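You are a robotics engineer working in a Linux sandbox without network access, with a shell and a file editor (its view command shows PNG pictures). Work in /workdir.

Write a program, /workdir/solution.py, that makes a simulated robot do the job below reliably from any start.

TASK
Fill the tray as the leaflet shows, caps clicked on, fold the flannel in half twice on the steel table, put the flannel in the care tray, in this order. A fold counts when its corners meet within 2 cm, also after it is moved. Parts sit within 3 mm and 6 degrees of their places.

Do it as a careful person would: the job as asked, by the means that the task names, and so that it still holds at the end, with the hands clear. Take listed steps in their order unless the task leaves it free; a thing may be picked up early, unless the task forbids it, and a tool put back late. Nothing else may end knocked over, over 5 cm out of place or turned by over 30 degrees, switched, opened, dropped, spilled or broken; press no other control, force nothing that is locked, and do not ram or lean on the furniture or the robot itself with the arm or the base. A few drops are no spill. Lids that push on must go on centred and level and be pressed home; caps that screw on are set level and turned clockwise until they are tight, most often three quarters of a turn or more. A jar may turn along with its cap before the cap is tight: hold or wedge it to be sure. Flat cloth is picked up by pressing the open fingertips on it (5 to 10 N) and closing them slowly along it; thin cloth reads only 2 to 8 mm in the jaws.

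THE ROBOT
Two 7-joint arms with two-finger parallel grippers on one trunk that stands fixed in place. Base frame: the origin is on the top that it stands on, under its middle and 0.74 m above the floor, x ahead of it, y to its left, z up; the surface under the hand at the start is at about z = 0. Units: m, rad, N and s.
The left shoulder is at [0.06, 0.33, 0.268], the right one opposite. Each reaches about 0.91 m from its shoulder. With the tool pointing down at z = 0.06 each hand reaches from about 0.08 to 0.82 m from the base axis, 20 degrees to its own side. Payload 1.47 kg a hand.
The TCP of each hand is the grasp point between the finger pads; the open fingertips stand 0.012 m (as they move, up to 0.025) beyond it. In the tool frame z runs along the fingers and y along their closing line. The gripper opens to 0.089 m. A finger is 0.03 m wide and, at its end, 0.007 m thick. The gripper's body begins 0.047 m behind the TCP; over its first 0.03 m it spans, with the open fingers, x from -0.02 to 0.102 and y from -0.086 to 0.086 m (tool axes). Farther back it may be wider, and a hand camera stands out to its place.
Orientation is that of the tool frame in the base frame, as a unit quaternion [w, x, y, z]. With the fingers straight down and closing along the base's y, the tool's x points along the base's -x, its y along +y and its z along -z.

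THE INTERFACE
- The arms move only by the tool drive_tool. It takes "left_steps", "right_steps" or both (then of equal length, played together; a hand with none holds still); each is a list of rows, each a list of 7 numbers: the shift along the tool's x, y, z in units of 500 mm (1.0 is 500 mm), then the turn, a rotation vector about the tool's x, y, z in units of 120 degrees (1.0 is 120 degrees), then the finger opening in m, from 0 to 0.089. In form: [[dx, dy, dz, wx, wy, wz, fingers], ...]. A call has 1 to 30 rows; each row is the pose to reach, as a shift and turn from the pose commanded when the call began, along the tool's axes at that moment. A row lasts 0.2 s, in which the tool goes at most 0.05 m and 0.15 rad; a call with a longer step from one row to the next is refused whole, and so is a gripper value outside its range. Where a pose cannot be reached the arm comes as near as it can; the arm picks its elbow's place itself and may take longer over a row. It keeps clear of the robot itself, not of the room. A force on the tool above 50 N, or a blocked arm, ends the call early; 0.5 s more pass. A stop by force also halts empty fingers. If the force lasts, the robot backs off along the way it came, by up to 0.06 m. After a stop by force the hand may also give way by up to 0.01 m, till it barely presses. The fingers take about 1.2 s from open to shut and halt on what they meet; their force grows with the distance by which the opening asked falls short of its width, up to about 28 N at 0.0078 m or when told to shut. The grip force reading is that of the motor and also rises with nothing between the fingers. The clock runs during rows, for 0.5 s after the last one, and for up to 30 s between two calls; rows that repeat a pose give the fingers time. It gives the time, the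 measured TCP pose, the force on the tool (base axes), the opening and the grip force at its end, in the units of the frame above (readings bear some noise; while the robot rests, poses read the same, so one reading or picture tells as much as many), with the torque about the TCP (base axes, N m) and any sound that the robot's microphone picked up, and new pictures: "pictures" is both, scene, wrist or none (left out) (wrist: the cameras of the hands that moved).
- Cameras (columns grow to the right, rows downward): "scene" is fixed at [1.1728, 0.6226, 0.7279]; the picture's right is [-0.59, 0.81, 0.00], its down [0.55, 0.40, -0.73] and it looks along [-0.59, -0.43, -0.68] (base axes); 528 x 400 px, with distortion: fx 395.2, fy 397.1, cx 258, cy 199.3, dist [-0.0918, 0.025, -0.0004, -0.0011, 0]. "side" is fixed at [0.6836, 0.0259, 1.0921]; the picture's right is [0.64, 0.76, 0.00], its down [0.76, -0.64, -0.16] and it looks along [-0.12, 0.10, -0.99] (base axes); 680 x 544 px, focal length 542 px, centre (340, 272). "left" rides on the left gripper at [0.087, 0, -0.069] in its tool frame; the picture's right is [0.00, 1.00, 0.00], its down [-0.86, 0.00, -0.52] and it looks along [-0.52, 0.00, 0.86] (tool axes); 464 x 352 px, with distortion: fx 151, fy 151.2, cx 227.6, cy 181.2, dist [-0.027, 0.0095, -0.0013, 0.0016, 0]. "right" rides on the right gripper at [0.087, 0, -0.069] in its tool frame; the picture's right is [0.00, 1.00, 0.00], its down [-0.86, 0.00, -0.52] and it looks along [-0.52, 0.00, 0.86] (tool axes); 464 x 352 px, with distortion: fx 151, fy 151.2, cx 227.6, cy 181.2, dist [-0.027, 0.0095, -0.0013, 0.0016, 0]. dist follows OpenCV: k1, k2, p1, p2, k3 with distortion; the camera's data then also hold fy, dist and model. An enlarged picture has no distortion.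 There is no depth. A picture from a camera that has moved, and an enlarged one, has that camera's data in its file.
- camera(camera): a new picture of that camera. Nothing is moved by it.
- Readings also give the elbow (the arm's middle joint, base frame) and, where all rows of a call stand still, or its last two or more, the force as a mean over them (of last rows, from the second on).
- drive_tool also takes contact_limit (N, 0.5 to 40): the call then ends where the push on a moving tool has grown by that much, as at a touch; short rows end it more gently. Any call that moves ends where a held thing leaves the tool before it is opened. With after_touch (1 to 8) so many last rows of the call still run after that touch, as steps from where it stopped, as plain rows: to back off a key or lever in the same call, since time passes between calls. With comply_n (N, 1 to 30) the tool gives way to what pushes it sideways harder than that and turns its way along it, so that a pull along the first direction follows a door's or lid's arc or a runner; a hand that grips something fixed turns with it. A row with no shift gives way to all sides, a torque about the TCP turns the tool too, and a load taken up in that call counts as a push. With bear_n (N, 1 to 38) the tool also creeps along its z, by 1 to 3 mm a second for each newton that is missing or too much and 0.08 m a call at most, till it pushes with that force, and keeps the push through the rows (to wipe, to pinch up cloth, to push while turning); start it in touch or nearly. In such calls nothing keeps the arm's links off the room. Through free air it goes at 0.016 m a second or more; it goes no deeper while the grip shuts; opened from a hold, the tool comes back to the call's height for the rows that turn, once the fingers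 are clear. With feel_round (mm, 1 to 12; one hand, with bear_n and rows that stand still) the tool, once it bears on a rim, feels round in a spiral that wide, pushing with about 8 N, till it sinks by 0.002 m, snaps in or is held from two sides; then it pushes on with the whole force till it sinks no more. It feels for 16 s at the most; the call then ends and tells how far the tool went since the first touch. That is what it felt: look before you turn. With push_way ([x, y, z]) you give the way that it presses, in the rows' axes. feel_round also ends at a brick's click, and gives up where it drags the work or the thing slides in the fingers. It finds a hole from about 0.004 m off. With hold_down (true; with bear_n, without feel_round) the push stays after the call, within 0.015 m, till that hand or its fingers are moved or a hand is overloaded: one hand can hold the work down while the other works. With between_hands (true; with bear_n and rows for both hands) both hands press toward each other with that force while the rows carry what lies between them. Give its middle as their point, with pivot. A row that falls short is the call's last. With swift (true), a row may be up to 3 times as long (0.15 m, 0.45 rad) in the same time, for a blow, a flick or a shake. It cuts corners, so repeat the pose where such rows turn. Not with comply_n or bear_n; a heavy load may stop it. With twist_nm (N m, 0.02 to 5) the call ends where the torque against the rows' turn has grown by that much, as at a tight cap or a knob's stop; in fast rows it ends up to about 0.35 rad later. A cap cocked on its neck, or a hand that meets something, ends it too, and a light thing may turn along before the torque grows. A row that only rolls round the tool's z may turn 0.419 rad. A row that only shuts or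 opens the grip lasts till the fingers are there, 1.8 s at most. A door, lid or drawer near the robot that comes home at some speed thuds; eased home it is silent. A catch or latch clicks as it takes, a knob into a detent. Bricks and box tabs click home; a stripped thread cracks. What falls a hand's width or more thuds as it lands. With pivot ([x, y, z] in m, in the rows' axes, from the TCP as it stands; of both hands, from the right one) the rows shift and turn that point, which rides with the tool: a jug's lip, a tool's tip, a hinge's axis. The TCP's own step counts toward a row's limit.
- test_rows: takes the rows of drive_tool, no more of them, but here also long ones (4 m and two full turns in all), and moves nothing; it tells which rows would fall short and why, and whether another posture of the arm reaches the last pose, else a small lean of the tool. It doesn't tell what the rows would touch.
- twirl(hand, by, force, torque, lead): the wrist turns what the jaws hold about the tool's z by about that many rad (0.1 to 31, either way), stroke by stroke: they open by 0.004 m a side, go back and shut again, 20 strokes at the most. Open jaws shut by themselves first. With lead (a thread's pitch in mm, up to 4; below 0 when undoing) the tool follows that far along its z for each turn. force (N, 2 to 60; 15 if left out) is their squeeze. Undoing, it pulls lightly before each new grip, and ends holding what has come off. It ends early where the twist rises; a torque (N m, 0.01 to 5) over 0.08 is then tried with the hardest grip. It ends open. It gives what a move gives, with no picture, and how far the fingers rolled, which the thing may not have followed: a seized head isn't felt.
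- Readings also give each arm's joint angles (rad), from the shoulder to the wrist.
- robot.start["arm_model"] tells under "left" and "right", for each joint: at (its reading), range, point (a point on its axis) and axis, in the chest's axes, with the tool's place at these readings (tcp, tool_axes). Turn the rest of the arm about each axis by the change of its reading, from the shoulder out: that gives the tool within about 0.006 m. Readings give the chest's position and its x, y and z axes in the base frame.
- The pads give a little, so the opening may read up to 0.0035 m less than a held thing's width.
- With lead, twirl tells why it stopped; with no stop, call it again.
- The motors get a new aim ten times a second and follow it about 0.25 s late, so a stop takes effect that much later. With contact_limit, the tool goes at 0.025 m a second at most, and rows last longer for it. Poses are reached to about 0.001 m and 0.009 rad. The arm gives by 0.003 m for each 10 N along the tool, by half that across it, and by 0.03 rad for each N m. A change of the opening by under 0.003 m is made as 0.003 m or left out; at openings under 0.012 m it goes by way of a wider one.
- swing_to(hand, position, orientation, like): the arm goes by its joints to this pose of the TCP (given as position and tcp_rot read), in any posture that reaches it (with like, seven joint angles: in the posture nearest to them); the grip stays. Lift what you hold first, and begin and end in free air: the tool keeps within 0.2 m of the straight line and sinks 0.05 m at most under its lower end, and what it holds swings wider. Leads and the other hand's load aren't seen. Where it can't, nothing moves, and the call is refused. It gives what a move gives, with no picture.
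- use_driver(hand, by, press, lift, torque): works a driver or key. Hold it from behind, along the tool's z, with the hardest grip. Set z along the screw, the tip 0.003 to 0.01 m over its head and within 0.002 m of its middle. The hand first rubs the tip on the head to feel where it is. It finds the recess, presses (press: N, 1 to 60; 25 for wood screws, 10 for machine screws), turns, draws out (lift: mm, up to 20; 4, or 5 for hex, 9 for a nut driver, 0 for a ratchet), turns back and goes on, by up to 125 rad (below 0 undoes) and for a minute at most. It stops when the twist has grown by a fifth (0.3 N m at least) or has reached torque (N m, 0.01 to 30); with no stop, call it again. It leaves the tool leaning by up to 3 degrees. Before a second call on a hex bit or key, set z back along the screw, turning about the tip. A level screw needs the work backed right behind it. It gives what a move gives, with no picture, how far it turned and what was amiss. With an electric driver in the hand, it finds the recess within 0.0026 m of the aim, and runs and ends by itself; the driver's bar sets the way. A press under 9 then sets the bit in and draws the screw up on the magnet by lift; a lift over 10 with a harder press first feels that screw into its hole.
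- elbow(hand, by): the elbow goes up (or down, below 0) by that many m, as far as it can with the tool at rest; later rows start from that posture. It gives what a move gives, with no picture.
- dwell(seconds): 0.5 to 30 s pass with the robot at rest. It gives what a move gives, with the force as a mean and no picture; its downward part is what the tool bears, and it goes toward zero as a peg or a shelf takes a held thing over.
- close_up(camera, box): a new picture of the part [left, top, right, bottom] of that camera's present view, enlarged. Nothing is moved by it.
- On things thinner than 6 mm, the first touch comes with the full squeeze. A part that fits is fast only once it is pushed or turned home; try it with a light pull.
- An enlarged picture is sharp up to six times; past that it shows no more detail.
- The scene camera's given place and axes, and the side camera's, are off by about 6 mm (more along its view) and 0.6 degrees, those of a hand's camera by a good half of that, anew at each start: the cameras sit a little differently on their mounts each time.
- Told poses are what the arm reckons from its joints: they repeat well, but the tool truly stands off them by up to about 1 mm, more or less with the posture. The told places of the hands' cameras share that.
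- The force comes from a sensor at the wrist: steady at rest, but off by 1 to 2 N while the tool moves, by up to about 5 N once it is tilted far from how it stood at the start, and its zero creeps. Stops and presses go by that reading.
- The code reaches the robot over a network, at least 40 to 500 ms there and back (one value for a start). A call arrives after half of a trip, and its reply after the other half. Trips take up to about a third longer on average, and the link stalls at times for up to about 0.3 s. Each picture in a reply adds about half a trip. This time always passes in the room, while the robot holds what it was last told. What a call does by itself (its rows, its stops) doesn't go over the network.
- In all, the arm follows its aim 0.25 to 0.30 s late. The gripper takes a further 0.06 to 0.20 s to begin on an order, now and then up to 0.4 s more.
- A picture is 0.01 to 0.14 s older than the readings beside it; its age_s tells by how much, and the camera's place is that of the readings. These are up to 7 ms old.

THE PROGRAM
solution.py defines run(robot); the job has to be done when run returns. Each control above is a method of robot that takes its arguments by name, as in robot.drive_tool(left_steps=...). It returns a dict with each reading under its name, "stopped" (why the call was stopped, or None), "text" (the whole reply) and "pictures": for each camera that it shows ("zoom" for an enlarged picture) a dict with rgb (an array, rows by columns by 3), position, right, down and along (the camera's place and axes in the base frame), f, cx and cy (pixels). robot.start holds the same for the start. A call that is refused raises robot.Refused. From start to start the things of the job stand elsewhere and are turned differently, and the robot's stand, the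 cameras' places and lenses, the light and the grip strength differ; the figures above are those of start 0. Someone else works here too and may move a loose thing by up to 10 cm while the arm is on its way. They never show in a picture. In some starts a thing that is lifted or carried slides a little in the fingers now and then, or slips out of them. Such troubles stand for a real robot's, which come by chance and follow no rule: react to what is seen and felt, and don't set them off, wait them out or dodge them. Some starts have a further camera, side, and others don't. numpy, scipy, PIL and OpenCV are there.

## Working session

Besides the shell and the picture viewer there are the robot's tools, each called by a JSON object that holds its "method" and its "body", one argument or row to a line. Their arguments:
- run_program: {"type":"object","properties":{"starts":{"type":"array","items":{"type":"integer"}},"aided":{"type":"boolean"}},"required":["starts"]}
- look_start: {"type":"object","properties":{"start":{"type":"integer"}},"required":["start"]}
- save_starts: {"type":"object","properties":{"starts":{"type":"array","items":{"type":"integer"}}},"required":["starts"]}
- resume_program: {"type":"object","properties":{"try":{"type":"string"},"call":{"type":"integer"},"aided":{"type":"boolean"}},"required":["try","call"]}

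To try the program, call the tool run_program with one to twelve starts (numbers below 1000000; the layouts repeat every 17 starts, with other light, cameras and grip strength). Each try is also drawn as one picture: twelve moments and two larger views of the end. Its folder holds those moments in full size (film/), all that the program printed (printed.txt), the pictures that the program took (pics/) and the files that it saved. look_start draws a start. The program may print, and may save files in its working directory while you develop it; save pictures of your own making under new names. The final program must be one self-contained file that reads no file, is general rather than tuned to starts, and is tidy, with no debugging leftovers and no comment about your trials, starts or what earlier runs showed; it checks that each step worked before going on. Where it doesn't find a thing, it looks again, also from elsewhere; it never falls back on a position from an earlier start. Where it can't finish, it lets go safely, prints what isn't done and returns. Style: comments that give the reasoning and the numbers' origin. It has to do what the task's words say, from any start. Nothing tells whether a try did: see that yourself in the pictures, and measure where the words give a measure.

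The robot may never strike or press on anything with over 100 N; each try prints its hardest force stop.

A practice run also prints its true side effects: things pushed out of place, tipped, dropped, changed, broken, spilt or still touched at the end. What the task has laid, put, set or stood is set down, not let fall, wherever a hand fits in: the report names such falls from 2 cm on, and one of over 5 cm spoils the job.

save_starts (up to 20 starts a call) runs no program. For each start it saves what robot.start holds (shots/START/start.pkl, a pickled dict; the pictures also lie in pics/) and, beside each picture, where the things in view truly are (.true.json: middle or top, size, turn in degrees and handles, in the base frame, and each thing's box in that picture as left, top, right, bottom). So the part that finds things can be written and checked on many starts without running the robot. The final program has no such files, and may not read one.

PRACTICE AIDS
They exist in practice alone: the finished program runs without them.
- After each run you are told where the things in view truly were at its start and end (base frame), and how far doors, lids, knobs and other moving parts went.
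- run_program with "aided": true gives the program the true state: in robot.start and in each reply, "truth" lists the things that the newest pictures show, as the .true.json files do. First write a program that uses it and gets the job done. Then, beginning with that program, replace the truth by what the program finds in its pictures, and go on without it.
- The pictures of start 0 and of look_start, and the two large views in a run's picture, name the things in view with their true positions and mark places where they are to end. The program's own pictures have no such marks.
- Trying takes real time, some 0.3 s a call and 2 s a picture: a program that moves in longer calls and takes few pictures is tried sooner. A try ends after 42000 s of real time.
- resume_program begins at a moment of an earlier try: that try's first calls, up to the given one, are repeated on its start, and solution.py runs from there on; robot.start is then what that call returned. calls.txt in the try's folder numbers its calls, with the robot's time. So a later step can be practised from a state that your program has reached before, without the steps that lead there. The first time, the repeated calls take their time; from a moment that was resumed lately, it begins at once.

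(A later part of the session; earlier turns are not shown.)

```bash
cd /workdir/w/src; cat h_flannel.py | tail -n +420; cat z_run.py; cat ../dev.py; cat ../sv2.py; cat ../build.py
```

```text
            path = self.arc(pinch, landing, 0.029, higher)
            if pull > 0.01:
                # Lifted straight up, the strip slides toward the hand.
                path[0] = level(pinch.spot, 0.065 + 1.5 * pull, yaw)
            return pinch, landing, path

        # The stiff fold draws the lower half along, by 10 to 30 mm.
        start, end, higher = corners[1], corners[0] + (0.017 - 1.4 * pull) * ahead, 0.003
        pinch, landing, path = plan(start, end, higher)
        if self.gap({"left": [pinch.low(), *path, landing.pose(0.029)]}) < -0.003:
            return False
        self.hover({"left": pinch}, {"left": path})
        start = self.corner(start, -ahead, aside)
        pinch, landing, path = plan(start, end, higher)
        self.take({"left": pinch}, {"left": path}, 10, 0.004)
        self.arms.move({"left": path[1:2]}, 0.025)
        # About 6 mm of that are still to come at the top of the arc.
        end = self.corner(end - 0.006 * ahead, ahead, aside) + 0.006 * ahead
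        self.arms.move({"left": plan(start, end, higher)[2][1:]}, 0.025)
        for _ in range(3):
            aim, end = end, self.corner(end, ahead, aside)
            # Pulled on at this height, the whole stack would slide.  A higher arc rolls the fold on instead.
            lack = (end - aim) @ ahead
            higher += lack / 2
            _, landing, path = plan(start, end, higher)
            self.arms.move({"left": path[2 if lack > 0.005 else -1:]}, 0.025 if lack > 0.005 else 0.01)
            if lack <= 0.005:
                break
        self.covered = self.corner(end, ahead, aside)
        self.lay({"left": landing}, 0.029)
        self.xy = end - 0.075 * (ahead + aside)
        return True

    # ---- into the tray

    def plan_stow(self, corner, outward):
        """The pinch at the open end of the folded flannel, the path into the bay and the landing there."""
        tray, aside = self.scene.tray, across(outward)
        # Held this near the middle of that end, it hangs almost straight.
        spot = corner - 0.046 * outward - 0.06 * aside
        # The outer fingertip runs on the table, below the four layers, and scoops their ends up together.
        pinch = Pinch(spot, nearest_turn(heading(aside), azimuth("left", spot)), 0.062, -outward, 0.012)
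        z, options = FLOOR_Z + 0.014, []
        for quarter in range(4):
            drawn = way(tray.yaw + quarter * np.pi / 2)
            # Along the row of sockets it is laid 8 mm farther from them, for the camera's sake.
            end = tray.to_base([0, BAY_Y + 0.008 * (quarter % 2 == 0)]) + 0.025 * drawn + 0.013 * across(drawn)
            landing = Pinch(end, nearest_turn(heading(across(drawn)), azimuth("left", end)), 0.064, -drawn, 0.008, LOOSE)
            path = [level(spot - back * outward, height, pinch.yaw) for back, height in ((0.025, 0.075), (0.07, 0.175), (0.1, DRAPE[0][1]))]
            path += [level(end - back * drawn, height, landing.yaw) for back, height in DRAPE] + [landing.holding(z)]
            gap = self.gap({"left": [pinch.low(), *path, landing.pose(z)]})
            # Turned in the air, its free corners swing out and may fall over.
            options.append((min(gap, 0.004) - 0.001 * abs(landing.yaw - pinch.yaw), path, landing))
        merit, path, landing = best(options)
        return (pinch, path, landing) if merit > -0.007 else None

    def stow(self, shape):
        """Tells whether there was room for it."""
        scene = self.scene
        self.pilot.travel("left", self.scout.station(scene.tray.xy, 0.24))
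        if not self.scout.follow_tray(self.eyes.close(at_height(scene.tray.xy, DECK_Z), 0.18)):
            self.scout.find_tray()
        corners = shape.corners(scene.table.yaw)
        outward = unit(corners[0] + corners[3] - corners[1] - corners[2])
        plan = self.plan_stow(corners[0], outward)
        if plan:
            self.hover({"left": plan[0]}, {"left": plan[1]})
            plan = self.plan_stow(self.corner(corners[0], outward, across(outward)), outward)
        if not plan:
            return False
        pinch, path, landing = plan
        self.covered = None
        self.take({"left": pinch}, {"left": path}, 20, 0.008)
        self.arms.move({"left": path[1:]}, 0.025)
        self.lay({"left": landing}, FLOOR_Z + 0.014, False)
        self.xy, self.yaw = scene.tray.to_base([0, BAY_Y]), heading(landing.inward)
        return True


# ---------------------------------------------------------------- the job


def run(robot):
    arms, scene = Arms(robot), Scene()
    eyes, pilot = Eyes(arms), Pilot(arms, scene)
    scout = Scout(arms, eyes, scene, pilot)
    filler, folder = (worker(arms, eyes, scene, pilot, scout) for worker in (Filler, Folder))
    try:
        arms.move({"left": [[KEEP, KEEP, SURVEY_Z + 0.02, KEEP, KEEP, KEEP, WIDE]],
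                   "right": [[KEEP, KEEP, ASIDE["right"][2], KEEP, KEEP, KEEP, KEEP]]})
        arms.move({"right": [ASIDE["right"]]})
        scout.take_stock()
        filler.fill()
        folder.fold_and_stow()
        print("Done: the tray is filled and the folded flannel lies in it.")
    except Exception as trouble:
        # Whatever ends the job early, nothing is to stay in the hands.
        undone = [f"placing the {part}" for part in PARTS if part not in scene.placed]
        print(f"Stopped: {trouble}.  Not done: {', '.join(undone + ['folding and stowing the flannel'])}.")
        with suppress(Trouble):
            filler.free_hand() if filler.hold else folder.put_back()
        with suppress(Trouble):
            if filler.holding():
                # With no better place for it, the part is let down where it is.
                filler.sink(arms.position("left")[2], 3, 0.005)
                filler.let_go(WIDE)
import pickle,traceback,builtins
np.set_printoptions(precision=3,suppress=True,linewidth=250)
LOG=open('log.txt','w'); DATA=[]; TRUTH={}; ST={'n':0,'tag':[],'arms':None,'shots':0}
def log(*a): LOG.write(f"[{ST['n']} {ST['arms'].now['t'] if ST['arms'] else 0:.0f}] "+' '.join(str(x) for x in a)+'\n'); LOG.flush()
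def print(*a): log('PRINT',*a); builtins.print(*[str(x)[:150] for x in a])
NAME={('orange','bottle'):'antiseptic spray bottle',('blue','bottle'):'mouth drops bottle',('white','bottle'):'wound gel jar',('yellow','bottle'):'wound powder shaker',('red','bottle'):'swab tube'}
def tname(p): return NAME.get((p.colour,p.kind),str(p))
mm=lambda x:np.round(np.array(x)*1e3).astype(int).tolist()
_call=Arms.call
def call(self,control,**kw):
    ST['arms']=self; ST['n']+=1
    if self.now['t']>CAP: raise RuntimeError('time cap')
    try: r=_call(self,control,**kw)
    except Refusal as e: log('REFUSED',control,str(e)[:150]); raise
    for t in r.get('truth') or []:
        o=TRUTH.get(t['name'])
        if o and 'centre' in t and t['name'] not in('flannel',ST.get('cur')) and np.linalg.norm(np.array(t['centre'])-o['centre'])>.004: log('   MOVED',t['name'],o['centre'],t['centre'])
        TRUTH[t['name']]=t
    st=r.get('stopped')
    if (st and 'as much as was asked' not in st) or r.get('heard') or control=='swing_to' or 'feel_round' in kw: log('   ',ST['tag'][-1:],control,'feel'*('feel_round' in kw),st and st[:150],r.get('heard',''))
    if 'short' in r.get('text',''): log('   SHORT',ST['tag'][-1:],[l[:200] for l in r['text'].splitlines() if 'short' in l][:1])
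    return r
Arms.call=call
_view=Eyes.view
def view(self,picture):
    v=_view(self,picture)
    if picture['rgb'] is not self.arms.robot.start['pictures']['left']['rgb']:
        DATA.append(dict(n=ST['n'],tag='/'.join(ST['tag']),cur=ST.get('cur'),pic=dict(picture,rgb=cv2.imencode('.png',picture['rgb'])[1]),tool=v.tool,mount=self.mount,truth=dict(TRUTH)))
    return v
Eyes.view=view
def wrap(cls,name,after=None,before=None):
    f=getattr(cls,name)
    def g(s,*a,**k):
        ST['tag'].append(name)
        try:
            before and before(s,*a); o=f(s,*a,**k); after and after(s,o,*a); return o
        finally: ST['tag'].pop()
    setattr(cls,name,g)
def err(p):
    t=TRUTH.get(tname(p)); return mm(p.middle-t['centre']) if t else '?'
def cloth(scene):
    t=TRUTH.get('flannel')
    return (mm(scene.table.to_own(t['own_corners'])),t['lies_open'],t['top_z']) if t else ''
def shot(s,tag,C,r=.2):
    if not SHOTS: return
    c=s.arms.robot.start['pictures']['scene']; d=np.array(C)-c['position']; z=d@c['along']; x=np.array([d@c['right'],d@c['down']])/z*c['f']+[c['cx'],c['cy']]; h=min(r/z*c['f'],199)*np.array([1.32,1]); x=np.clip(x,h,np.array([528,400])-h)
    p=s.arms.call('close_up',camera='scene',box=np.r_[x-h,x+h].astype(int).tolist())['pictures']['zoom']; cv2.imwrite(f"v_{ST['shots']:02d}_{tag}.png",p['rgb'][...,::-1]); ST['shots']+=1; log(' shot',tag,*cloth(s.scene))
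SHOTS=True; CAP=860
def dump(s):
    sc=s.scene; fr=lambda f:(f.xy,f.yaw)
    pickle.dump(dict(table=fr(sc.table),tray=fr(sc.tray),leaflet=fr(sc.leaflet),mount=s.eyes.mount,xy=getattr(s,'xy',None),tried=getattr(s,'tried',[]),opening=s.arms.opening,placed=[str(p) for p in sc.placed],
        start={k:(v if k!='pictures' else {c:dict(p,rgb=np.zeros((1,1,3))+0*np.zeros(1) if 0 else p['rgb'].shape) for c,p in v.items()}) for k,v in s.arms.robot.start.items() if k not in('truth','text')},now={k:v for k,v in s.arms.now.items() if k not in('truth','text','pictures','arm_model')}),open(f"state_{ST['n']}.pkl",'wb'))
for n in('survey','calibrate','find_tray','search'): wrap(Scout,n)
for n in('pick','insert','set_down','nudge'): wrap(Filler,n,before=lambda s,*a,n=n:n in('set_down','nudge') and log(' ',n))
wrap(Scout,'sort_out',lambda s,o,*a:log('sort_out',{k:err(p) for k,p in s.scene.loose.items() if not p.upright or err(p)=='?' or np.abs(err(p)).max()>4},'missing',[str(p) for p in PARTS if str(p) not in s.scene.loose and str(p) not in map(str,s.scene.placed)]))
wrap(Scout,'inspect',lambda s,o,p:log('  inspect',p,err(p),'->',o and (o.axis,err(o))))
wrap(Scout,'take_stock',lambda s,o:log('stock table',s.scene.table,'tray',mm(s.scene.tray.xy-TRUTH['care tray']['centre'][:2]) if TRUTH else '','mount',s.eyes.mount*1e3))
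wrap(Filler,'bring',lambda s,o,p,*a:log('placed',p,err(s.scene.seat(p))),lambda s,p,*a:ST.update(cur=tname(p)))
wrap(Filler,'confirm',lambda s,o,p,*a:err(o)!='?' and np.abs(err(o)).max()>2 and log('  confirm',p,err(o)))
wrap(Filler,'check_hold',lambda s,o,*a:log('  hold',err(s.carried()),'tilt',np.degrees(np.arccos(s.carried().axis[2])).round(1)))
wrap(Filler,'is_home',lambda s,o,p,*a:o or log('  not home',p))
wrap(Filler,'press',lambda s,o,p:log('  press',o))
wrap(Folder,'look',lambda s,o,f:(log('look',f,o.whole,'sides',mm(o.sides(s.scene.table.yaw)),'at',mm(s.scene.table.to_own(o.corners(s.scene.table.yaw))),'blunt',mm(cdist(o.corners(s.scene.table.yaw),o.points).min(1)),'area %.2f'%(o.area/.09),'mis',f==2 and mm(o.mismatch(s.yaw if s.scene.ground(o.middle) else s.scene.table.yaw,STACK_Z+s.scene.ground(o.middle))),*([gaps(s)] if gaps(s) else ['truth',*cloth(s.scene)])),dump(s)),lambda s,f:dump(s))
wrap(Folder,'choose_tips',lambda s,o,sh:log(' tips',{h:(mm(s.scene.table.to_own(xy)),round(np.degrees(a-s.scene.table.yaw))) for h,(xy,a) in o[0].items()},'sense',o[1]))
wrap(Folder,'from_above',lambda s,o,xy,a:log(' above',mm(s.scene.table.to_own(o[0])),round(np.degrees(o[1]-s.scene.table.yaw))))
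wrap(Folder,'take',lambda s,o,p,*a:log(' take',ST['tag'][-2:-1],{h:(s.arms.width(h),mm(s.scene.table.to_own(s.arms.position(h))),s.arms.now[h+'_force'][2]) for h in p}))
def gaps(s):
    "corner offsets from the bottom corner, in the frame (outward, aside) of the stack or the table"
    t=TRUTH.get('flannel')
    if not t: return ''
    k=s.scene.table.to_own(t['own_corners'])
    if cdist(k[:,:2],k[:,:2]).max()<.08:
        o=unit(k[:,:2].mean(0)-s.scene.table.to_own(t['centre'])[:2]); o=way(nearest_turn(heading(o)-np.pi/4,0)); o=way(nearest_turn(s.scene.tray.yaw-s.scene.table.yaw if s.scene.ground(t['centre'][:2]) else 0,heading(o),np.pi/2))
        k=k[ST['order']][[2,1,0,3]] if 'order' in ST else k[np.argsort(k[:,2])]; d=k[1:]-k[0]
        return f"STACK {mm(np.c_[d[:,:2]@o,d[:,:2]@across(o),d[:,2]])} max {mm(cdist(k[:,:2],k[:,:2]).max())} base {mm(k[0])}"
    if 'order' in ST and t['lies_open']<.6: k=k[ST['order']]; return f"STRIP {mm(np.array([k[0]-k[3],k[1]-k[2]])*[-1,-1,1])} base {mm(k[2])}"
    return ''
def order(s):
    if 'flannel' in TRUTH: c=s.scene.table.to_own(TRUTH['flannel']['own_corners'])[:,:2]; ST['order']=np.roll(np.argmax((c-c.mean(0))@SQUARE.T,0),2)
wrap(Folder,'lay',lambda s,o,ps,z,*a:(shot(s,'laid',[*np.mean([p.spot for p in ps.values()],0),0],.2 if len(ps)>1 else .15),log(' RES',ST['tag'][-2:-1],gaps(s))),
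     lambda s,ps,z,*a:(log(' lay',{h:(s.arms.width(h),mm(s.scene.table.to_own(s.arms.position(h)))) for h in ps}),len(ps)==1 and shot(s,'over',s.arms.position('left')*[1,1,0],.15)))
wrap(Folder,'put_back',before=lambda s:(log(' put_back',list(s.taken),[s.arms.width(h) for h in HANDS]),shot(s,'setback',[*s.site().xy,.1],.3)))
wrap(Folder,'corner',lambda s,o,e,*a:log(' corner',mm(s.scene.table.to_own(e)),'->',mm(s.scene.table.to_own(o))))
wrap(Folder,'draw_out',lambda s,o,p,*a:shot(s,'drawn',[*s.site().xy,0],.28))
wrap(Folder,'first_fold',before=lambda s,*a:order(s))
for n in('spread','peel','first_fold','second_fold','stow'): wrap(Folder,n,before=lambda s,*a,n=n:log(n))
_run=run
def run(robot):
    for t in robot.start.get('truth') or []: TRUTH[t['name']]=t
    try: globals().get('setup',lambda r:0)(robot); _run(robot)
    except Exception: print('CRASH',traceback.format_exc()[-140:]); log(traceback.format_exc())
    finally: log('END'); pickle.dump(DATA,open('data.pkl','wb'))
from sv import *
def tips(sh,y,z,sg=1.5):
    c=sh.corners(y); out=unit(c[0]+c[3]-c[1]-c[2]); asd=across(out)
    short=sh.hem(c[0],out,asd,z,.017,.022); narrow=sh.hem(c[0],asd,out,z,short+.006,.014)
    if sg==1.5: P=sh.points
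    else:
        a=np.arange(-.05,.015,.0005); g=c[0]+a[:,None,None]*asd+a[None,:,None]*out
        m=largest_patch(sh.view.sample(sh.image,at_height(g,.014))>.5,3); ct=max(cv2.findContours(m.astype(np.uint8),cv2.RETR_EXTERNAL,cv2.CHAIN_APPROX_NONE)[0],key=len)
        P=gaussian_filter(g[ct[:,0,1],ct[:,0,0]],(sg*2,0),mode='wrap')
    s=(P-c[0])@(out+asd); pk=(s==maximum_filter(s,3,mode='wrap'))&(s>-.035)
    return c[0]-short*out-narrow*asd,P[pk]
def est(sh,y,z,**k):
    t,p=tips(sh,y,z,**k); P=np.r_[[t],p]; return cdist(P,P).max()
_i=Shape.__init__
def ini(s,v,im,xy,z): s.image=im; _i(s,v,im,xy,z)
Shape.__init__=ini
def extra(im,px,sh,y,z):
    t,p=tips(sh,y,z,.7); cv2.drawMarker(im,px([*t,z]),(255,0,255),0,9)
    for q in p: cv2.drawMarker(im,px([*q,.014]),(0,0,255),1,9)
    cv2.putText(im,f"new {est(sh,y,z,sg=.7)*1e3:.0f}",(3,32),0,.5,(255,255,0),1)
if __name__=='__main__':
    for kind in('tray','f2'):
        o=[]
        for r in sorted([r for r in R if r['kind']==kind],key=lambda r:-r['spread']):
            f,sh,y,z=prep(r); o.append(f"{r['spread']*1e3:.0f}:{est(sh,y,z)*1e3:.0f}/{est(sh,y,z,sg=.7)*1e3:.0f}")
        print(kind,*o)
    Q=sorted([r for r in R if r['kind']=='tray'],key=lambda r:-r['spread']); Q=Q[:24]+[r for r in Q[24:] if est(*prep(r)[1:],sg=.7)>.019][:12]
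    sheet([crop(r,extra) for r in Q],6,'/tmp/a.png')
import sys,glob
src=''.join(open(f).read() for f in sorted(glob.glob('/workdir/w/src/*.py')))
for d in sys.argv[1:]: src+='\n\n'+open(f'/workdir/w/{d}.py').read()
open('/workdir/solution.py','w').write(src); compile(src,'s','exec'); print(len(src.splitlines()),'lines')
```

```bash
cd /workdir/w/src; cat a_head.py b_arms.py e_pilot.py
```

```text
"""Fill the care tray, cap the bottles, fold the flannel twice and lay it in the tray.

The leaflet shows each bottle in the socket that is ringed in its colour, and then
each cap on the bottle of its colour.  The left hand does that work and its camera
does the looking; the right hand joins in for the flannel.

A pose is [x, y, z, yaw, pitch, roll, opening].  Yaw is the heading of the hand's
camera side, and a positive pitch leans the fingers toward that side.  In a pose
that is asked for, KEEP leaves a value as it is.  Units are m, rad and N.
"""
from contextlib import suppress
from dataclasses import dataclass, field, replace
from functools import cached_property
from itertools import permutations

import cv2
import numpy as np
from scipy.ndimage import gaussian_filter, label, maximum_filter
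from scipy.optimize import least_squares
from scipy.spatial import cKDTree
from scipy.spatial.distance import cdist
from scipy.spatial.transform import Rotation

rad = np.radians
KEEP = np.nan
UP = np.array([0.0, 0.0, 1.0])
FLAT = np.eye(3)[:2]
SQUARE = np.array([[-1.0, -1], [1, -1], [1, 1], [-1, 1]])

# The robot, from its description.
HANDS = ("left", "right")
SHOULDER = {"left": np.array([0.06, 0.33, 0.268]), "right": np.array([0.06, -0.33, 0.268])}
CAMERA_AT = np.array([0.087, 0.0, -0.069])
CAMERA_AXES = np.array([[0, 1, 0], [-0.8557, 0, -0.5174], [-0.5174, 0, 0.8557]])
WIDE = 0.089

# The tray, measured in its own frame: x runs along the row of sockets.
TRAY_HALF = np.array([0.125, 0.1375])
DECK_Z = 0.035  # with the rings on it
FLOOR_Z = 0.004
SEAT_Z = 0.012  # the bottom of a socket
ROW_Y = -0.109
BAY_Y = 0.0275
BAY_HALF = np.array([0.12, 0.105])
SOCKET_X = {"orange": -0.0940, "blue": -0.0483, "white": -0.0005, "yellow": 0.0513, "red": 0.0970}
RING_EDGES = (0.0008, 0.0041)  # a ring's inner and outer edge, beyond its bottle's radius

# The parts, measured in close pictures: a bottle's radius, height, neck radius and
# shoulder height, and its cap's radius and height.
SIZES = {
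    "orange": (0.015, 0.084, 0.009, 0.066, 0.015, 0.026),
    "blue": (0.013, 0.072, 0.007, 0.056, 0.013, 0.024),
    "white": (0.019, 0.052, 0.016, 0.044, 0.020, 0.016),
    "yellow": (0.017, 0.066, 0.013, 0.056, 0.017, 0.018),
    "red": (0.011, 0.076, 0.008, 0.064, 0.012, 0.020),
}

# Hue (middle, half width, in degrees) and least saturation of each colour.
HUES = {
    "red": (2, 12, 0.35),
    "orange": (24, 10, 0.40),
    "yellow": (50, 15, 0.40),
    "green": (115, 40, 0.14),
    "blue": (222, 16, 0.38),
}


class Trouble(Exception):
    """A step did not work."""


class Slip(Trouble):
    """What was held has left the fingers."""


class Refusal(Trouble):
    """The robot would not take a call, and nothing moved."""


def unit(vector):
    return vector / np.maximum(np.linalg.norm(vector, axis=-1, keepdims=True), 1e-12)


def way(angle):
    return np.stack([np.cos(angle), np.sin(angle)], -1)


def heading(vector):
    return np.arctan2(vector[1], vector[0])


def across(vector):
    """The vector turned a quarter to the left."""
    return np.stack([-vector[..., 1], vector[..., 0]], -1)


def nearest_turn(angle, near, period=2 * np.pi):
    """The angle, plus the multiple of period that brings it closest to near."""
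    return near + (angle - near + period / 2) % period - period / 2


def at_height(points, z):
    points = np.asarray(points, float)[..., :2]
    return np.concatenate([points, np.broadcast_to(z, points.shape[:-1])[..., None]], -1)


def grid(*axes):
    return np.stack(np.meshgrid(*axes, indexing="ij"), -1).reshape(-1, len(axes))


def span(reach, step):
    count = int(round(reach / step))
    return np.arange(-count, count + 1) * step


def largest_patch(mask, size):
    """The largest patch of a mask, without what is thinner than this many cells."""
    patches, _ = label(cv2.morphologyEx(mask.astype(np.uint8), cv2.MORPH_OPEN, np.ones((size, size), np.uint8)))
    return patches == 1 + np.bincount(patches.ravel(), minlength=2)[1:].argmax()


def best(options):
    """Of (score, thing) pairs, the pair with the highest score."""
    return max(options, key=lambda option: option[0])


def tool_axes(yaw, pitch=0.0, roll=0.0):
    down = Rotation.from_euler("z", yaw).as_matrix() * [1, -1, -1]
    return down @ Rotation.from_euler("YX", [pitch, roll]).as_matrix()


def azimuth(hand, point):
    return heading(np.asarray(point)[:2] - SHOULDER[hand][:2])


def tip_length(opening):
    """How far the fingertips stand beyond the TCP; they swing forward as they shut."""
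    return np.interp(opening, [0, 0.03, 0.05, 0.07, WIDE], [0.025, 0.0248, 0.0227, 0.0185, 0.012])


# ---------------------------------------------------------------- moving


class Arms:
    """The robot's controls, with poses in the base frame and the newest readings."""

    def __init__(self, robot):
        self.robot = robot
        self.now = dict(robot.start)
        self.heard = []
        self.opening = {hand: min(WIDE, robot.start[hand + "_width"]) for hand in HANDS}

    def call(self, control, **arguments):
        try:
            reply = getattr(self.robot, control)(**arguments)
        except self.robot.Refused as refusal:
            raise Refusal(refusal) from None
        self.now.update(reply)
        self.heard += reply.get("heard", "").replace(",", " ").split()
        return reply

    def position(self, hand):
        return np.array(self.now[hand + "_position"], float)

    def axes(self, hand):
        return Rotation.from_quat(np.roll(self.now[hand + "_tcp_rot"], -1)).as_matrix()

    def joints(self, hand):
        return np.array(self.now[hand + "_joint angles"], float)

    def width(self, hand):
        return self.now[hand + "_width"]

    def pose(self, hand):
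        """The present pose, with the yaw unwound as the last joint has it."""
        axes, position = self.axes(hand), self.position(hand)
        wound = azimuth(hand, position) + self.joints(hand)[6] * (1 if hand == "left" else -1)
        yaw = nearest_turn(np.arctan2(axes[0, 1], -axes[1, 1]), wound)
        pitch, roll, _ = Rotation.from_matrix(tool_axes(yaw).T @ axes).as_euler("YXZ")
        return np.array([*position, yaw, pitch, roll, self.opening[hand]])

    def rows(self, paths, step):
        """Each hand's list of poses, cut into rows along straight lines and in step."""
        rows = {hand: [self.pose(hand)] for hand in paths}
        for goals in zip(*paths.values()):
            legs = [np.nan_to_num(np.array(goal, float) - rows[hand][-1]) for hand, goal in zip(paths, goals)]
            need = max(max(np.linalg.norm(leg[:3]) / step, np.abs(leg[3:6]).sum() / 0.14) for leg in legs)
            count = max(1, int(np.ceil(need)))
            for hand, leg in zip(paths, legs):
                rows[hand] += list(rows[hand][-1] + np.outer(np.arange(1, count + 1) / count, leg))
        return {hand: np.array(poses[1:]) for hand, poses in rows.items()}

    def move(self, paths, step=0.045, **options):
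        """Take each hand through its poses.  Only a contact_limit may end that early."""
        rows = self.rows(paths, step)
        while True:
            # A call has 30 rows at most, and its turn must stay under half a circle.
            count = min(30, *(np.sum(np.cumprod(np.abs(poses[:, 3] - self.pose(hand)[3]) < 2.7))
                              for hand, poses in rows.items()))
            steps = {hand + "_steps": self.steps(hand, poses[:count]) for hand, poses in rows.items()}
            aims = {hand: poses[count - 1] for hand, poses in rows.items()}
            reply = self.call("drive_tool", **steps, **options)
            for hand, poses in rows.items():
                self.opening[hand] = aims[hand][6]
                rows[hand] = poses[count:]
            if reply["stopped"] and "contact_limit" not in options:
                raise (Slip if "left the tool" in reply["stopped"] else Trouble)(reply["stopped"])
            if "out of reach" in reply["text"] and not self.arrived(aims):
                raise Trouble("the arm does not get there")
            if reply["stopped"] or not len(rows[hand]):
                return reply

    def arrived(self, aims):
        return all(np.linalg.norm(self.position(hand) - pose[:3]) < 0.004
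                   and np.trace(self.axes(hand).T @ tool_axes(*pose[3:6])) > 1 + 2 * np.cos(0.04) for hand, pose in aims.items())

    def steps(self, hand, poses):
        """Poses as the rows of drive_tool: shifts in 0.5 m and turns in 120 degrees."""
        position, axes = self.position(hand), self.axes(hand)
        return [np.r_[(pose[:3] - position) @ axes / 0.5,
                      Rotation.from_matrix(axes.T @ tool_axes(*pose[3:6])).as_rotvec() / rad(120),
                      np.clip(pose[6], 0, WIDE)].tolist() for pose in poses]

    def to(self, hand, xy=(KEEP, KEEP), z=KEEP, yaw=KEEP, pitch=KEEP, roll=KEEP, opening=KEEP, **options):
        return self.move({hand: [[*xy[:2], z, yaw, pitch, roll, opening]]}, **options)

    def fingers(self, hands, opening):
        for hand in hands:
            self.opening[hand] = opening
        return self.call("drive_tool", **{hand + "_steps": [[0, 0, 0, 0, 0, 0, opening]] for hand in hands})

    def links(self, hand, joints):
        """The TCP, the tool's axes and each joint's point and axis, by the robot's arm model."""
        model = self.robot.start["arm_model"][hand]
        turn, shift = np.eye(3), np.array(self.robot.start["chest position"], float)
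        points, axes = np.array(model["point"]), unit(np.array(model["axis"]))
        for i, angle in enumerate(joints - model["at"]):
            own = turn @ cv2.Rodrigues(axes[i] * angle)[0]
            shift = shift + (turn - own) @ points[i]
            turn = own
            points[i], axes[i] = turn @ points[i] + shift, turn @ axes[i]
        return turn @ model["tcp"] + shift, turn @ np.array(model["tool_axes"]).T, points, axes

    def solve(self, hand, joints, pose, free=slice(None), rounds=2):
        """The joint angles for a pose, by the least change of the free joints."""
        joints = np.array(joints)
        for _ in range(rounds):
            position, turned, points, axes = self.links(hand, joints)
            miss = np.r_[pose[:3] - position, cv2.Rodrigues(tool_axes(*pose[3:6]) @ turned.T)[0].ravel()]
            rates = np.c_[np.cross(axes, position - points), axes][free].T
            change = rates.T @ np.linalg.solve(rates @ rates.T + 1e-4 * np.eye(6), miss)
            joints[free] += change / max(1.0, np.abs(change).max() / 0.4)
        return joints

    def foresee(self, hand, joints, path):
        """The joint angles along a path: the robot, too, changes its joints as little as it can."""
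        course = [joints]
        for pose in self.rows({hand: path}, 0.045)[hand]:
            course.append(self.solve(hand, course[-1], pose))
        return course

    def twisted(self, hand, pose, twist):
        """Joint angles for a pose, elbow up, with the upper arm twisted by this much."""
        toward, side = azimuth(hand, pose), 1 if hand == "left" else -1
        joints = np.array([-side * toward, 0.3, 0, 1.8, 0, 1.0, side * (pose[3] - toward)])
        for share in (0, 0.5, 1):
            joints[2] = share * twist
            joints = self.solve(hand, joints, pose, [0, 1, 3, 4, 5, 6], 8)
        return joints

    def swing(self, hand, joints):
        """Change to this posture with the tool where it is; tells whether the robot did."""
        try:
            reply = self.call("swing_to", hand=hand, position=self.now[hand + "_position"],
                              orientation=self.now[hand + "_tcp_rot"], like=joints.tolist())
        except Refusal:
            return False
        if reply["stopped"]:
            raise Trouble(reply["stopped"])
        return True


# ---------------------------------------------------------------- getting about

TRAVEL_Z = 0.145  # the fingertips clear the tallest capped bottle by 2 cm
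SWING_Z = 0.21  # a change of posture may dip the tool by 5 cm
# Where each hand is out of the other's way, and the right one out of the pictures.
ASIDE = {"left": np.array([0.58, 0.32, 0.33, rad(-30), 0, 0, WIDE]), "right": np.array([0.3, -0.56, 0.3, rad(20), 0, 0, 0.06])}
TWISTS = (-0.8, -0.4, 0.0, 0.4, 0.8)
# Balls (x, y, z, radius) that fill out the mast between the arms, and a hand in its tool frame.
MAST = np.r_[[[0, 0, 0.03, 0.05], [0, 0, 0.07, 0.045]], np.linspace([-0.01, 0, 0.11, 0.025], [-0.13, 0, 0.6, 0.025], 15)]
HAND_BALLS = np.concatenate([grid([0], [-0.04, 0.04], [0], [0.025]), grid([0], [-0.05, 0, 0.05], [-0.07, -0.12], [0.038]),
                             grid([0.075], [0], [-0.075], [0.035]), grid([0], [0], [-0.17, -0.22], [0.048])])


class Pilot:
    """Takes a hand from place to place over the things, and minds its elbow.

    The upper arm's twist creeps with every trip of the hand.  Left alone, the
    elbow would end up in the leaflet or down on the table.
    """

    def __init__(self, arms, scene):
        self.arms, self.scene = arms, scene

    def strain(self, hand, course):
        """How awkward a run of joint angles is: 0 is easy, 1 is worth a change of posture."""
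        course = np.array(course)
        strain = 4 * max(0, np.abs(course[:, 2]).max() - 0.9) + 4 * max(0, np.abs(course[:, 6]).max() - 2.85)
        strain += 4 * max(0, np.abs(course[:, 4]).max() - 1.3)
        gap = 0.03
        for joints in course[::2]:
            _, _, points, axes = self.arms.links(hand, joints)
            upper = np.outer([0, 0.2, 0.4, 0.7, 1], points[2] - SHOULDER[hand]) + SHOULDER[hand]
            # The links are 0.047 in radius; the first third of the upper arm runs 0.062 aside.
            body = np.concatenate([upper, upper[:3] - 0.062 * axes[1], np.linspace(points[3], points[4], 4)])
            gap = min(gap, body[:, 2].min() - 0.16)
            if self.scene.leaflet:
                gap = min(gap, self.scene.leaflet.distance(body).min() - 0.047)
        return strain + (0.03 - gap) / 0.005

    def ease(self, hand, path):
        """Take the posture, here in free air, in which the path ahead is easiest."""
        arms = self.arms
        now = self.strain(hand, arms.foresee(hand, arms.joints(hand), path))
        if now < 1:
            return
        postures = [arms.twisted(hand, arms.pose(hand), twist) for twist in TWISTS]
        strains = [self.strain(hand, arms.foresee(hand, joints, path)) + 0.2 * abs(joints[2]) for joints in postures]
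        for index in np.argsort(strains):
            if strains[index] > now - 0.6:
                return
            if arms.position(hand)[2] < SWING_Z - 0.01:
                arms.to(hand, z=SWING_Z)
            if arms.swing(hand, arms.twisted(hand, arms.pose(hand), TWISTS[index])):
                return

    def balls(self, hand, pose):
        """Middles and radii of balls that fill out the hand, the wrist, the forearm and the shoulder at a pose."""
        _, _, points, _ = self.arms.links(hand, self.arms.twisted(hand, pose, 0.0))
        middles = np.concatenate([pose[:3] + HAND_BALLS[:, :3] @ tool_axes(*pose[3:6]).T,
                                  np.linspace(points[3], points[4], 6), points[5:],
                                  at_height([SHOULDER[hand]] * 4, [0.04, 0.12, 0.2, 0.28])])
        return np.c_[middles, np.r_[HAND_BALLS[:, 3], [0.05] * 8, [0.07] * 4]]

    def apart(self, poses):
        """The least gap between the two arms, and from them to the mast, at a pose for each hand."""
        left, right = (self.balls(hand, np.array(poses[hand])) for hand in HANDS)
        return min((cdist(some[:, :3], others[:, :3]) - some[:, 3:] - others[:, 3]).min()
                   for some, others in ((left, right), (left, MAST), (right, MAST)))

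    def route(self, hand, pose, over):
        """Up to a height, across and down to the pose."""
        start, goal, shoulder = self.arms.pose(hand), np.array(pose, float), SHOULDER[hand][:2]
        clear = np.r_[start[:2], max(start[2], min(over, TRAVEL_Z)), start[3:]]
        start[2] = max(start[2], over, goal[2])
        goal[2] = max(over, goal[2])
        path = [start, goal]
        # Turned round with a steep pitch, the wrist would go through straight.
        if max(abs(start[4]), abs(goal[4])) > rad(35):
            path[1:1] = [np.r_[end[:4], 0, end[5:]] for end in path]
        # Close by its shoulder the arm would fold up, so the way bends round that.
        middle = (start[:2] + goal[:2]) / 2 - shoulder
        if np.linalg.norm(middle) < 0.22:
            path.insert(len(path) // 2, np.r_[shoulder + 0.25 * unit(middle), (start + goal)[2:4] / 2, 0, 0, KEEP])
        for point in path:
            # A stretched arm can only be higher if it is drawn in.
            while np.linalg.norm(point[:2] - shoulder) > 0.55 and not reachable(hand, point[:3], tool_axes(*point[3:6])):
                point[:2] -= 0.01 * unit(point[:2] - shoulder)
        return [clear, *path, pose]

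    def travel(self, hand, pose, over=TRAVEL_Z, then=(), step=0.045):
        """Go to a pose over the things; then is the path that is meant to follow."""
        self.ease(hand, self.route(hand, pose, over) + list(then))
        self.arms.move({hand: self.route(hand, pose, over)}, step)
```

```bash
cd /workdir/w; (time N=2 bash fk.sh -1 3 8) 2>&1 | tail -30; cat fk.sh
```

```text
Done: the tray is filled and the folded flannel lies in it.
END ['3', '3', '-1'] robot s 218 pics 37 real 15 off [] snapped 0
Done: the tray is filled and the folded flannel lies in it.
END ['8', '8', '-1'] robot s 218 pics 37 real 15 off [] snapped 0

real	0m15.495s
user	0m29.515s
sys	0m1.087s
# usage: fk.sh PDROP layout...
p=$1; shift; printf "%s\n" "$@" | xargs -P2 -I{} sh -c "OMP_NUM_THREADS=1 timeout 500 python3 /workdir/w/fake.py {} {} $p > /tmp/fk_{}.txt 2>&1"; for k in "$@"; do uniq /tmp/fk_$k.txt | tail -${N:-12} | cut -c1-170; done
```

```bash
cd /workdir/w; cat ed.py; cat sv.py; cat x8.py; cat xk.py; (time python3 sv2.py) 2>&1 | tail; cat seq.py; python3 seq.py 027 | cut -c1-400
```

```text
def sub(f,a,b,n=1):
    import glob; f=glob.glob('/workdir/w/src/'+f+'*')[0]
    s=open(f).read(); assert s.count(a)==n,(f,a,s.count(a)); open(f,'w').write(s.replace(a,b))
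from d11 import *
R=pickle.load(open('/workdir/w/stacks.pkl','rb'))
class Ey:
    def close(s,*a): return s.v
def prep(r):
    sc=Scene(); sc.table=Frame(*r['table']); sc.tray=Tray(*r['tray']); sc.tray_tone=r['tone']; f=Folder(None,Ey(),sc,None,None); f.eyes.v=V(r['d'])
    sh=f.outline(r['c'],.014,.17); o=unit(r['k'][:,:2].mean(0)-r['c']); tray=r['kind']=='tray'
    y=nearest_turn(sc.tray.yaw,heading(o)+np.pi*.75,np.pi/2) if tray else sc.table.yaw
    return f,sh,y,STACK_Z+.004*tray
def crop(r,extra=None):
    f,sh,y,z=prep(r); c=sh.corners(y); out=unit(c[0]+c[3]-c[1]-c[2]); asd=across(out); v=sh.view
    a=np.arange(-.05,.02,.00025); g=c[0]-a[::-1][:,None,None]*0+a[:,None,None]*asd+a[None,:,None]*out
    im=v.sample(v.rgb,at_height(g,.014)); im=np.clip(im*150/np.median(im[:100,:100].max(2)),0,255).astype(np.uint8).copy()
    def px(P):
        P=np.array(P); P=v.eye+(P-v.eye)*(v.eye[2]-.014)/(v.eye[2]-P[2]); d=P[:2]-c[0]; return (int((d@out+.05)/.00025),int((d@asd+.05)/.00025))
    k=r['k'][np.argsort(r['k'][:,2])]
    for p,col in zip(k,[(255,0,0),(255,160,0),(255,255,0),(255,255,255)]): cv2.circle(im,px(p),4,col,1)
    cv2.putText(im,f"{r['run']} {r['s']} {r['kind']} {r['spread']*1e3:.0f} est {sh.mismatch(y,z)*1e3:.0f}",(3,14),0,.5,(255,255,0),1)
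    if extra: extra(im,px,sh,y,z)
    return im
if __name__=='__main__':
    kind,a,b=sys.argv[1],int(sys.argv[2]),int(sys.argv[3])
    Q=sorted([r for r in R if r['kind']==kind],key=lambda r:-r['spread'])[a:b]
    sheet([crop(r) for r in Q],6,'/tmp/a.png')
CAP=650
def xkey(robot): f=robot.start['pictures']['scene']['f']+1e3*robot.start['left_position'][0]; return list(XK).index(min(XK,key=lambda s:abs(XK[s]-f)))
def jog(f,sh,depth,name):
    a=f.arms; c=sh.corners(f.scene.table.yaw); out=unit(c[0]+c[3]-c[1]-c[2]); aside=across(out)
    near=sh.points[np.linalg.norm(sh.points-c[0],axis=1)<.04]; k=(near@out).max()*out+(near@aside).max()*aside
    for d,e in ((aside,out),(out,aside)):
        yaw=nearest_turn(heading(d),azimuth('left',k),np.pi); P=lambda x,z:level(k+(x+PAD)*d-.013*e,z,yaw,.006)
        g=f.gap({'left':[P(.006,.027),P(-depth,.027)]})
        if g<-.003: log('no room',g); continue
        log('MOVE',name+('s' if d is aside else 'o'))
        f.pilot.travel('left',P(.006,.035),.09); a.move({'left':[P(.006,.02)]},.003,contact_limit=3); z=a.position('left')[2]+.0012
        a.move({'left':[P(.006,z),P(-depth,z),P(-depth,z),P(.006,z)]},.004); a.move({'left':[P(.006,.09)]},.03)
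        shot(f,'jog',[*k,0],.12); log(' RES',name,gaps(f),'z',round(z,4))
def setup(robot):
    i=xkey(robot); off=np.array([(10,-10),(-10,10),(12,0),(0,12),(0,-12),(-12,0)][i%6])/1e3; log('VAR',i,off)
    Filler.fill=lambda s:None; X=dict(first=True,mirror=i%3>0); _stow=Folder.stow; _ps=Folder.plan_stow; _arc=Folder.arc; _rdy=Folder.is_ready; _ff=Folder.first_fold; _st=Folder.is_stowed
    def ps(f,*a):
        f.scene.placed=list(PARTS)
        try: return _ps(f,*a)
        finally: f.scene.placed=[]
    def arc(f,p,l,z,*a):
        if X['first'] and z>.02: ah=-l.inward; l.spot=l.spot+off[0]*ah+off[1]*across(ah)
        return _arc(f,p,l,z,*a)
    def ready(f,sh,n):
        if n==0 and X['mirror'] and _rdy(f,sh,0):
            X['mirror']=False; c=sh.corners(f.scene.table.yaw); f.tried=[c[[0,1]],c[[1,2]],c[[0,3]]]; return False
        return sh.area<.35*.09 if n==2 and X['first'] else _rdy(f,sh,n)
    def stow(f,sh):
        if X['first']:
            jog(f,sh,.011,'J1'); sh=f.look(2); jog(f,sh,.018,'J2'); sh=f.look(2)
        log('MOVE','S'); return _stow(f,sh)
    def stowed(f,sh):
        log('stowed',_st(f,sh)); first,X['first']=X['first'],False
        return not first
    Folder.stow=stow; Folder.plan_stow=ps; Folder.arc=arc; Folder.is_ready=ready; Folder.is_stowed=stowed
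XK={699: 792.2, 709: 880.6, 712: 846.5999999999999, 716: 795.1, 726: 890.4000000000001, 729: 819.0, 733: 869.3, 743: 898.6, 746: 780.9000000000001, 750: 803.7, 760: 614.4, 763: 895.9000000000001}
tray 35:28/28 31:30/30 28:13/19 28:23/23 24:6/7 23:13/22 23:12/24 23:13/14 23:71/71 23:17/19 22:18/20 22:20/19 21:24/24 21:21/21 21:6/8 21:15/16 20:19/20 20:12/13 20:4/5 20:13/13 20:73/73 20:20/20 20:18/19 20:15/16 19:10/11 19:3/23 19:13/15 19:20/20 18:5/5 18:12/11 18:19/19 18:13/13 17:4/5 17:3/4 17:5/8 17:15/15 17:5/6 17:4/4 17:3/4 17:13/14 17:5/19 16:14/14 16:3/5 16:8/17 16:14/16 16:15/15 16:5/5 16:7/9 15:6/14 15:74/74 15:13/13 15:8/9 15:6/8 15:4/5 14:79/79 14:76/77 14:12/13 14:13/12 13:14/14 13:10/11 13:8/9 13:11/11 13:13/13 13:7/13 12:6/6 12:12/12 12:12/12 11:11/11 11:10/10 11:2/3 10:6/7 10:3/5 10:8/9 9:5/6 9:6/6
f2 53:56/56 34:25/34 33:27/32 29:27/26 29:28/28 28:14/28 26:25/26 25:6/12 24:6/20 23:13/21 22:15/16 21:19/19 20:15/15 20:4/5 19:3/3 18:3/4 17:14/15 17:2/11 17:2/3 17:17/18 17:15/16 17:2/3 17:2/2 16:3/5 16:12/13 16:2/3 15:1/7 15:1/16 15:14/15 15:3/3 15:14/14 15:8/8 14:12/13 14:8/8 14:7/7 14:5/10 14:13/13 14:8/8 14:8/10 14:8/8 13:12/12 13:10/11 13:2/13 13:10/11 13:10/10 13:7/13 13:10/11 12:7/7 12:3/11 12:1/1 12:3/12 12:6/6 12:9/11 11:9/10 11:0/1 11:1/8 11:11/12 10:9/10 10:3/3 9:8/9 9:3/8 8:2/2 8:4/6 8:5/6 8:3/5 8:4/5 7:2/4 7:4/5 7:2/3 6:2/3 6:3/3 5:3/4

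real	0m17.855s
user	0m16.749s
sys	0m1.677s
import re,glob,sys
for run in sys.argv[1:]:
  for f in sorted(glob.glob(f'/workdir/runs/{run}*/log.txt')):
    o=[]
    for l in open(f).read().splitlines():
        m=re.search(r'\] (spread|peel|first_fold|second_fold|stow)$',l)
        if m: o.append(dict(spread='s',peel='P',first_fold='F1',second_fold='F2',stow='ST')[m.group(1)])
        if ' take ' in l and o and o[-1] in 'sP': o[-1]+='/'.join(str(round(float(w)*1e3)) for w in re.findall(r"\((\d\.\d+)",l))
        m=re.search(r'look \d .*area (\S+)',l)
        if m: o.append(m.group(1)[1:] if m.group(1)[0]=='0' else '1.')
        if 'Setback with the fl' in l: o.append('!')
    if len(o)>10 or 1: print(run,f.split('start')[1][:3],' '.join(o))
027 699 .37 s6/4 .99 F1 .48 F2 .26 .26 .26 ST .26 P6 .58 s6/8 .60 s7/8 .62 s7/10 .62 s7/6 .65 s7/6 .83 s3/7 .84 s
027 709 .36 s5/4 .99 s4/6 .99 F1 .49 F2 .25 .25 .25 ST .25 P8 .45 s6/4 .48 s6/5 .51 s ! .52 s6/6 .52 P
027 712 .39 s5/4 .98 s4/5 .99 F1 .49 F2 .25 .25 .25 ST .25 P5 .45 s5/6 .49 s6/7 .50 s6/3 .52 s6/8 .54 P6 .27 s4/5 .69 s
027 716 .38 s4/5 .99 F1 .48 F2 .26 .26 .26 ST .26 P ! .26
027 726 .36 s5/4 .98 s4/4 .99 F1 .49 F2 .25 .25 .25 ST .25 P4 .33 s8/4 .73 s5/4 .98 F1 .49 F2 .25 ST .26
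027 729 .39 s5/4 .99 s ! .99 F1 .48 F2 .24 .24 .24 ST .25 P4 .36 s8/8 .56 s4/5 .70 s8/6 .79 s4/7 .99 F1 .48 F2
027 733 .38 s7/6 .99 F1 .48 F2 .26 .26 .25 ST .26 P3 ! .20
027 743 .36 s6/4 .99 s4/4 .99 F1 .49 F2 .26 .25 .25 ST .25 P4 .34 s4/6 .42 s4/3 .50 s6/9 .50 s7/8 .49 P8 .40 s5/7
027 746 .39 s4/4 .99 s3/4 .93 s6/4 .99 F1 .48 F2 .26 .26 .26 ST .26 P2 ! .30
027 750 .38 s5/4 .99 F1 .48 F2 .25 .25 .25 ST .26 P4 ! .24
027 760 .35 s5/4 .98 s4/5 .90 s4/4 .99 F1 .48 F2 .26 .25 .26 ST .26 P8 .40 s7/7 .51 s3/4 .99 F1 .48 F2 .25 ST
027 763 .39 s4/4 .99 s5/6 .95 s4/4 .97 F1 .48 F2 .25 .25 .25 ST .25 P4 .44 s5/4 .57 s4/6 .96 s4/6 .97 s4/5
```

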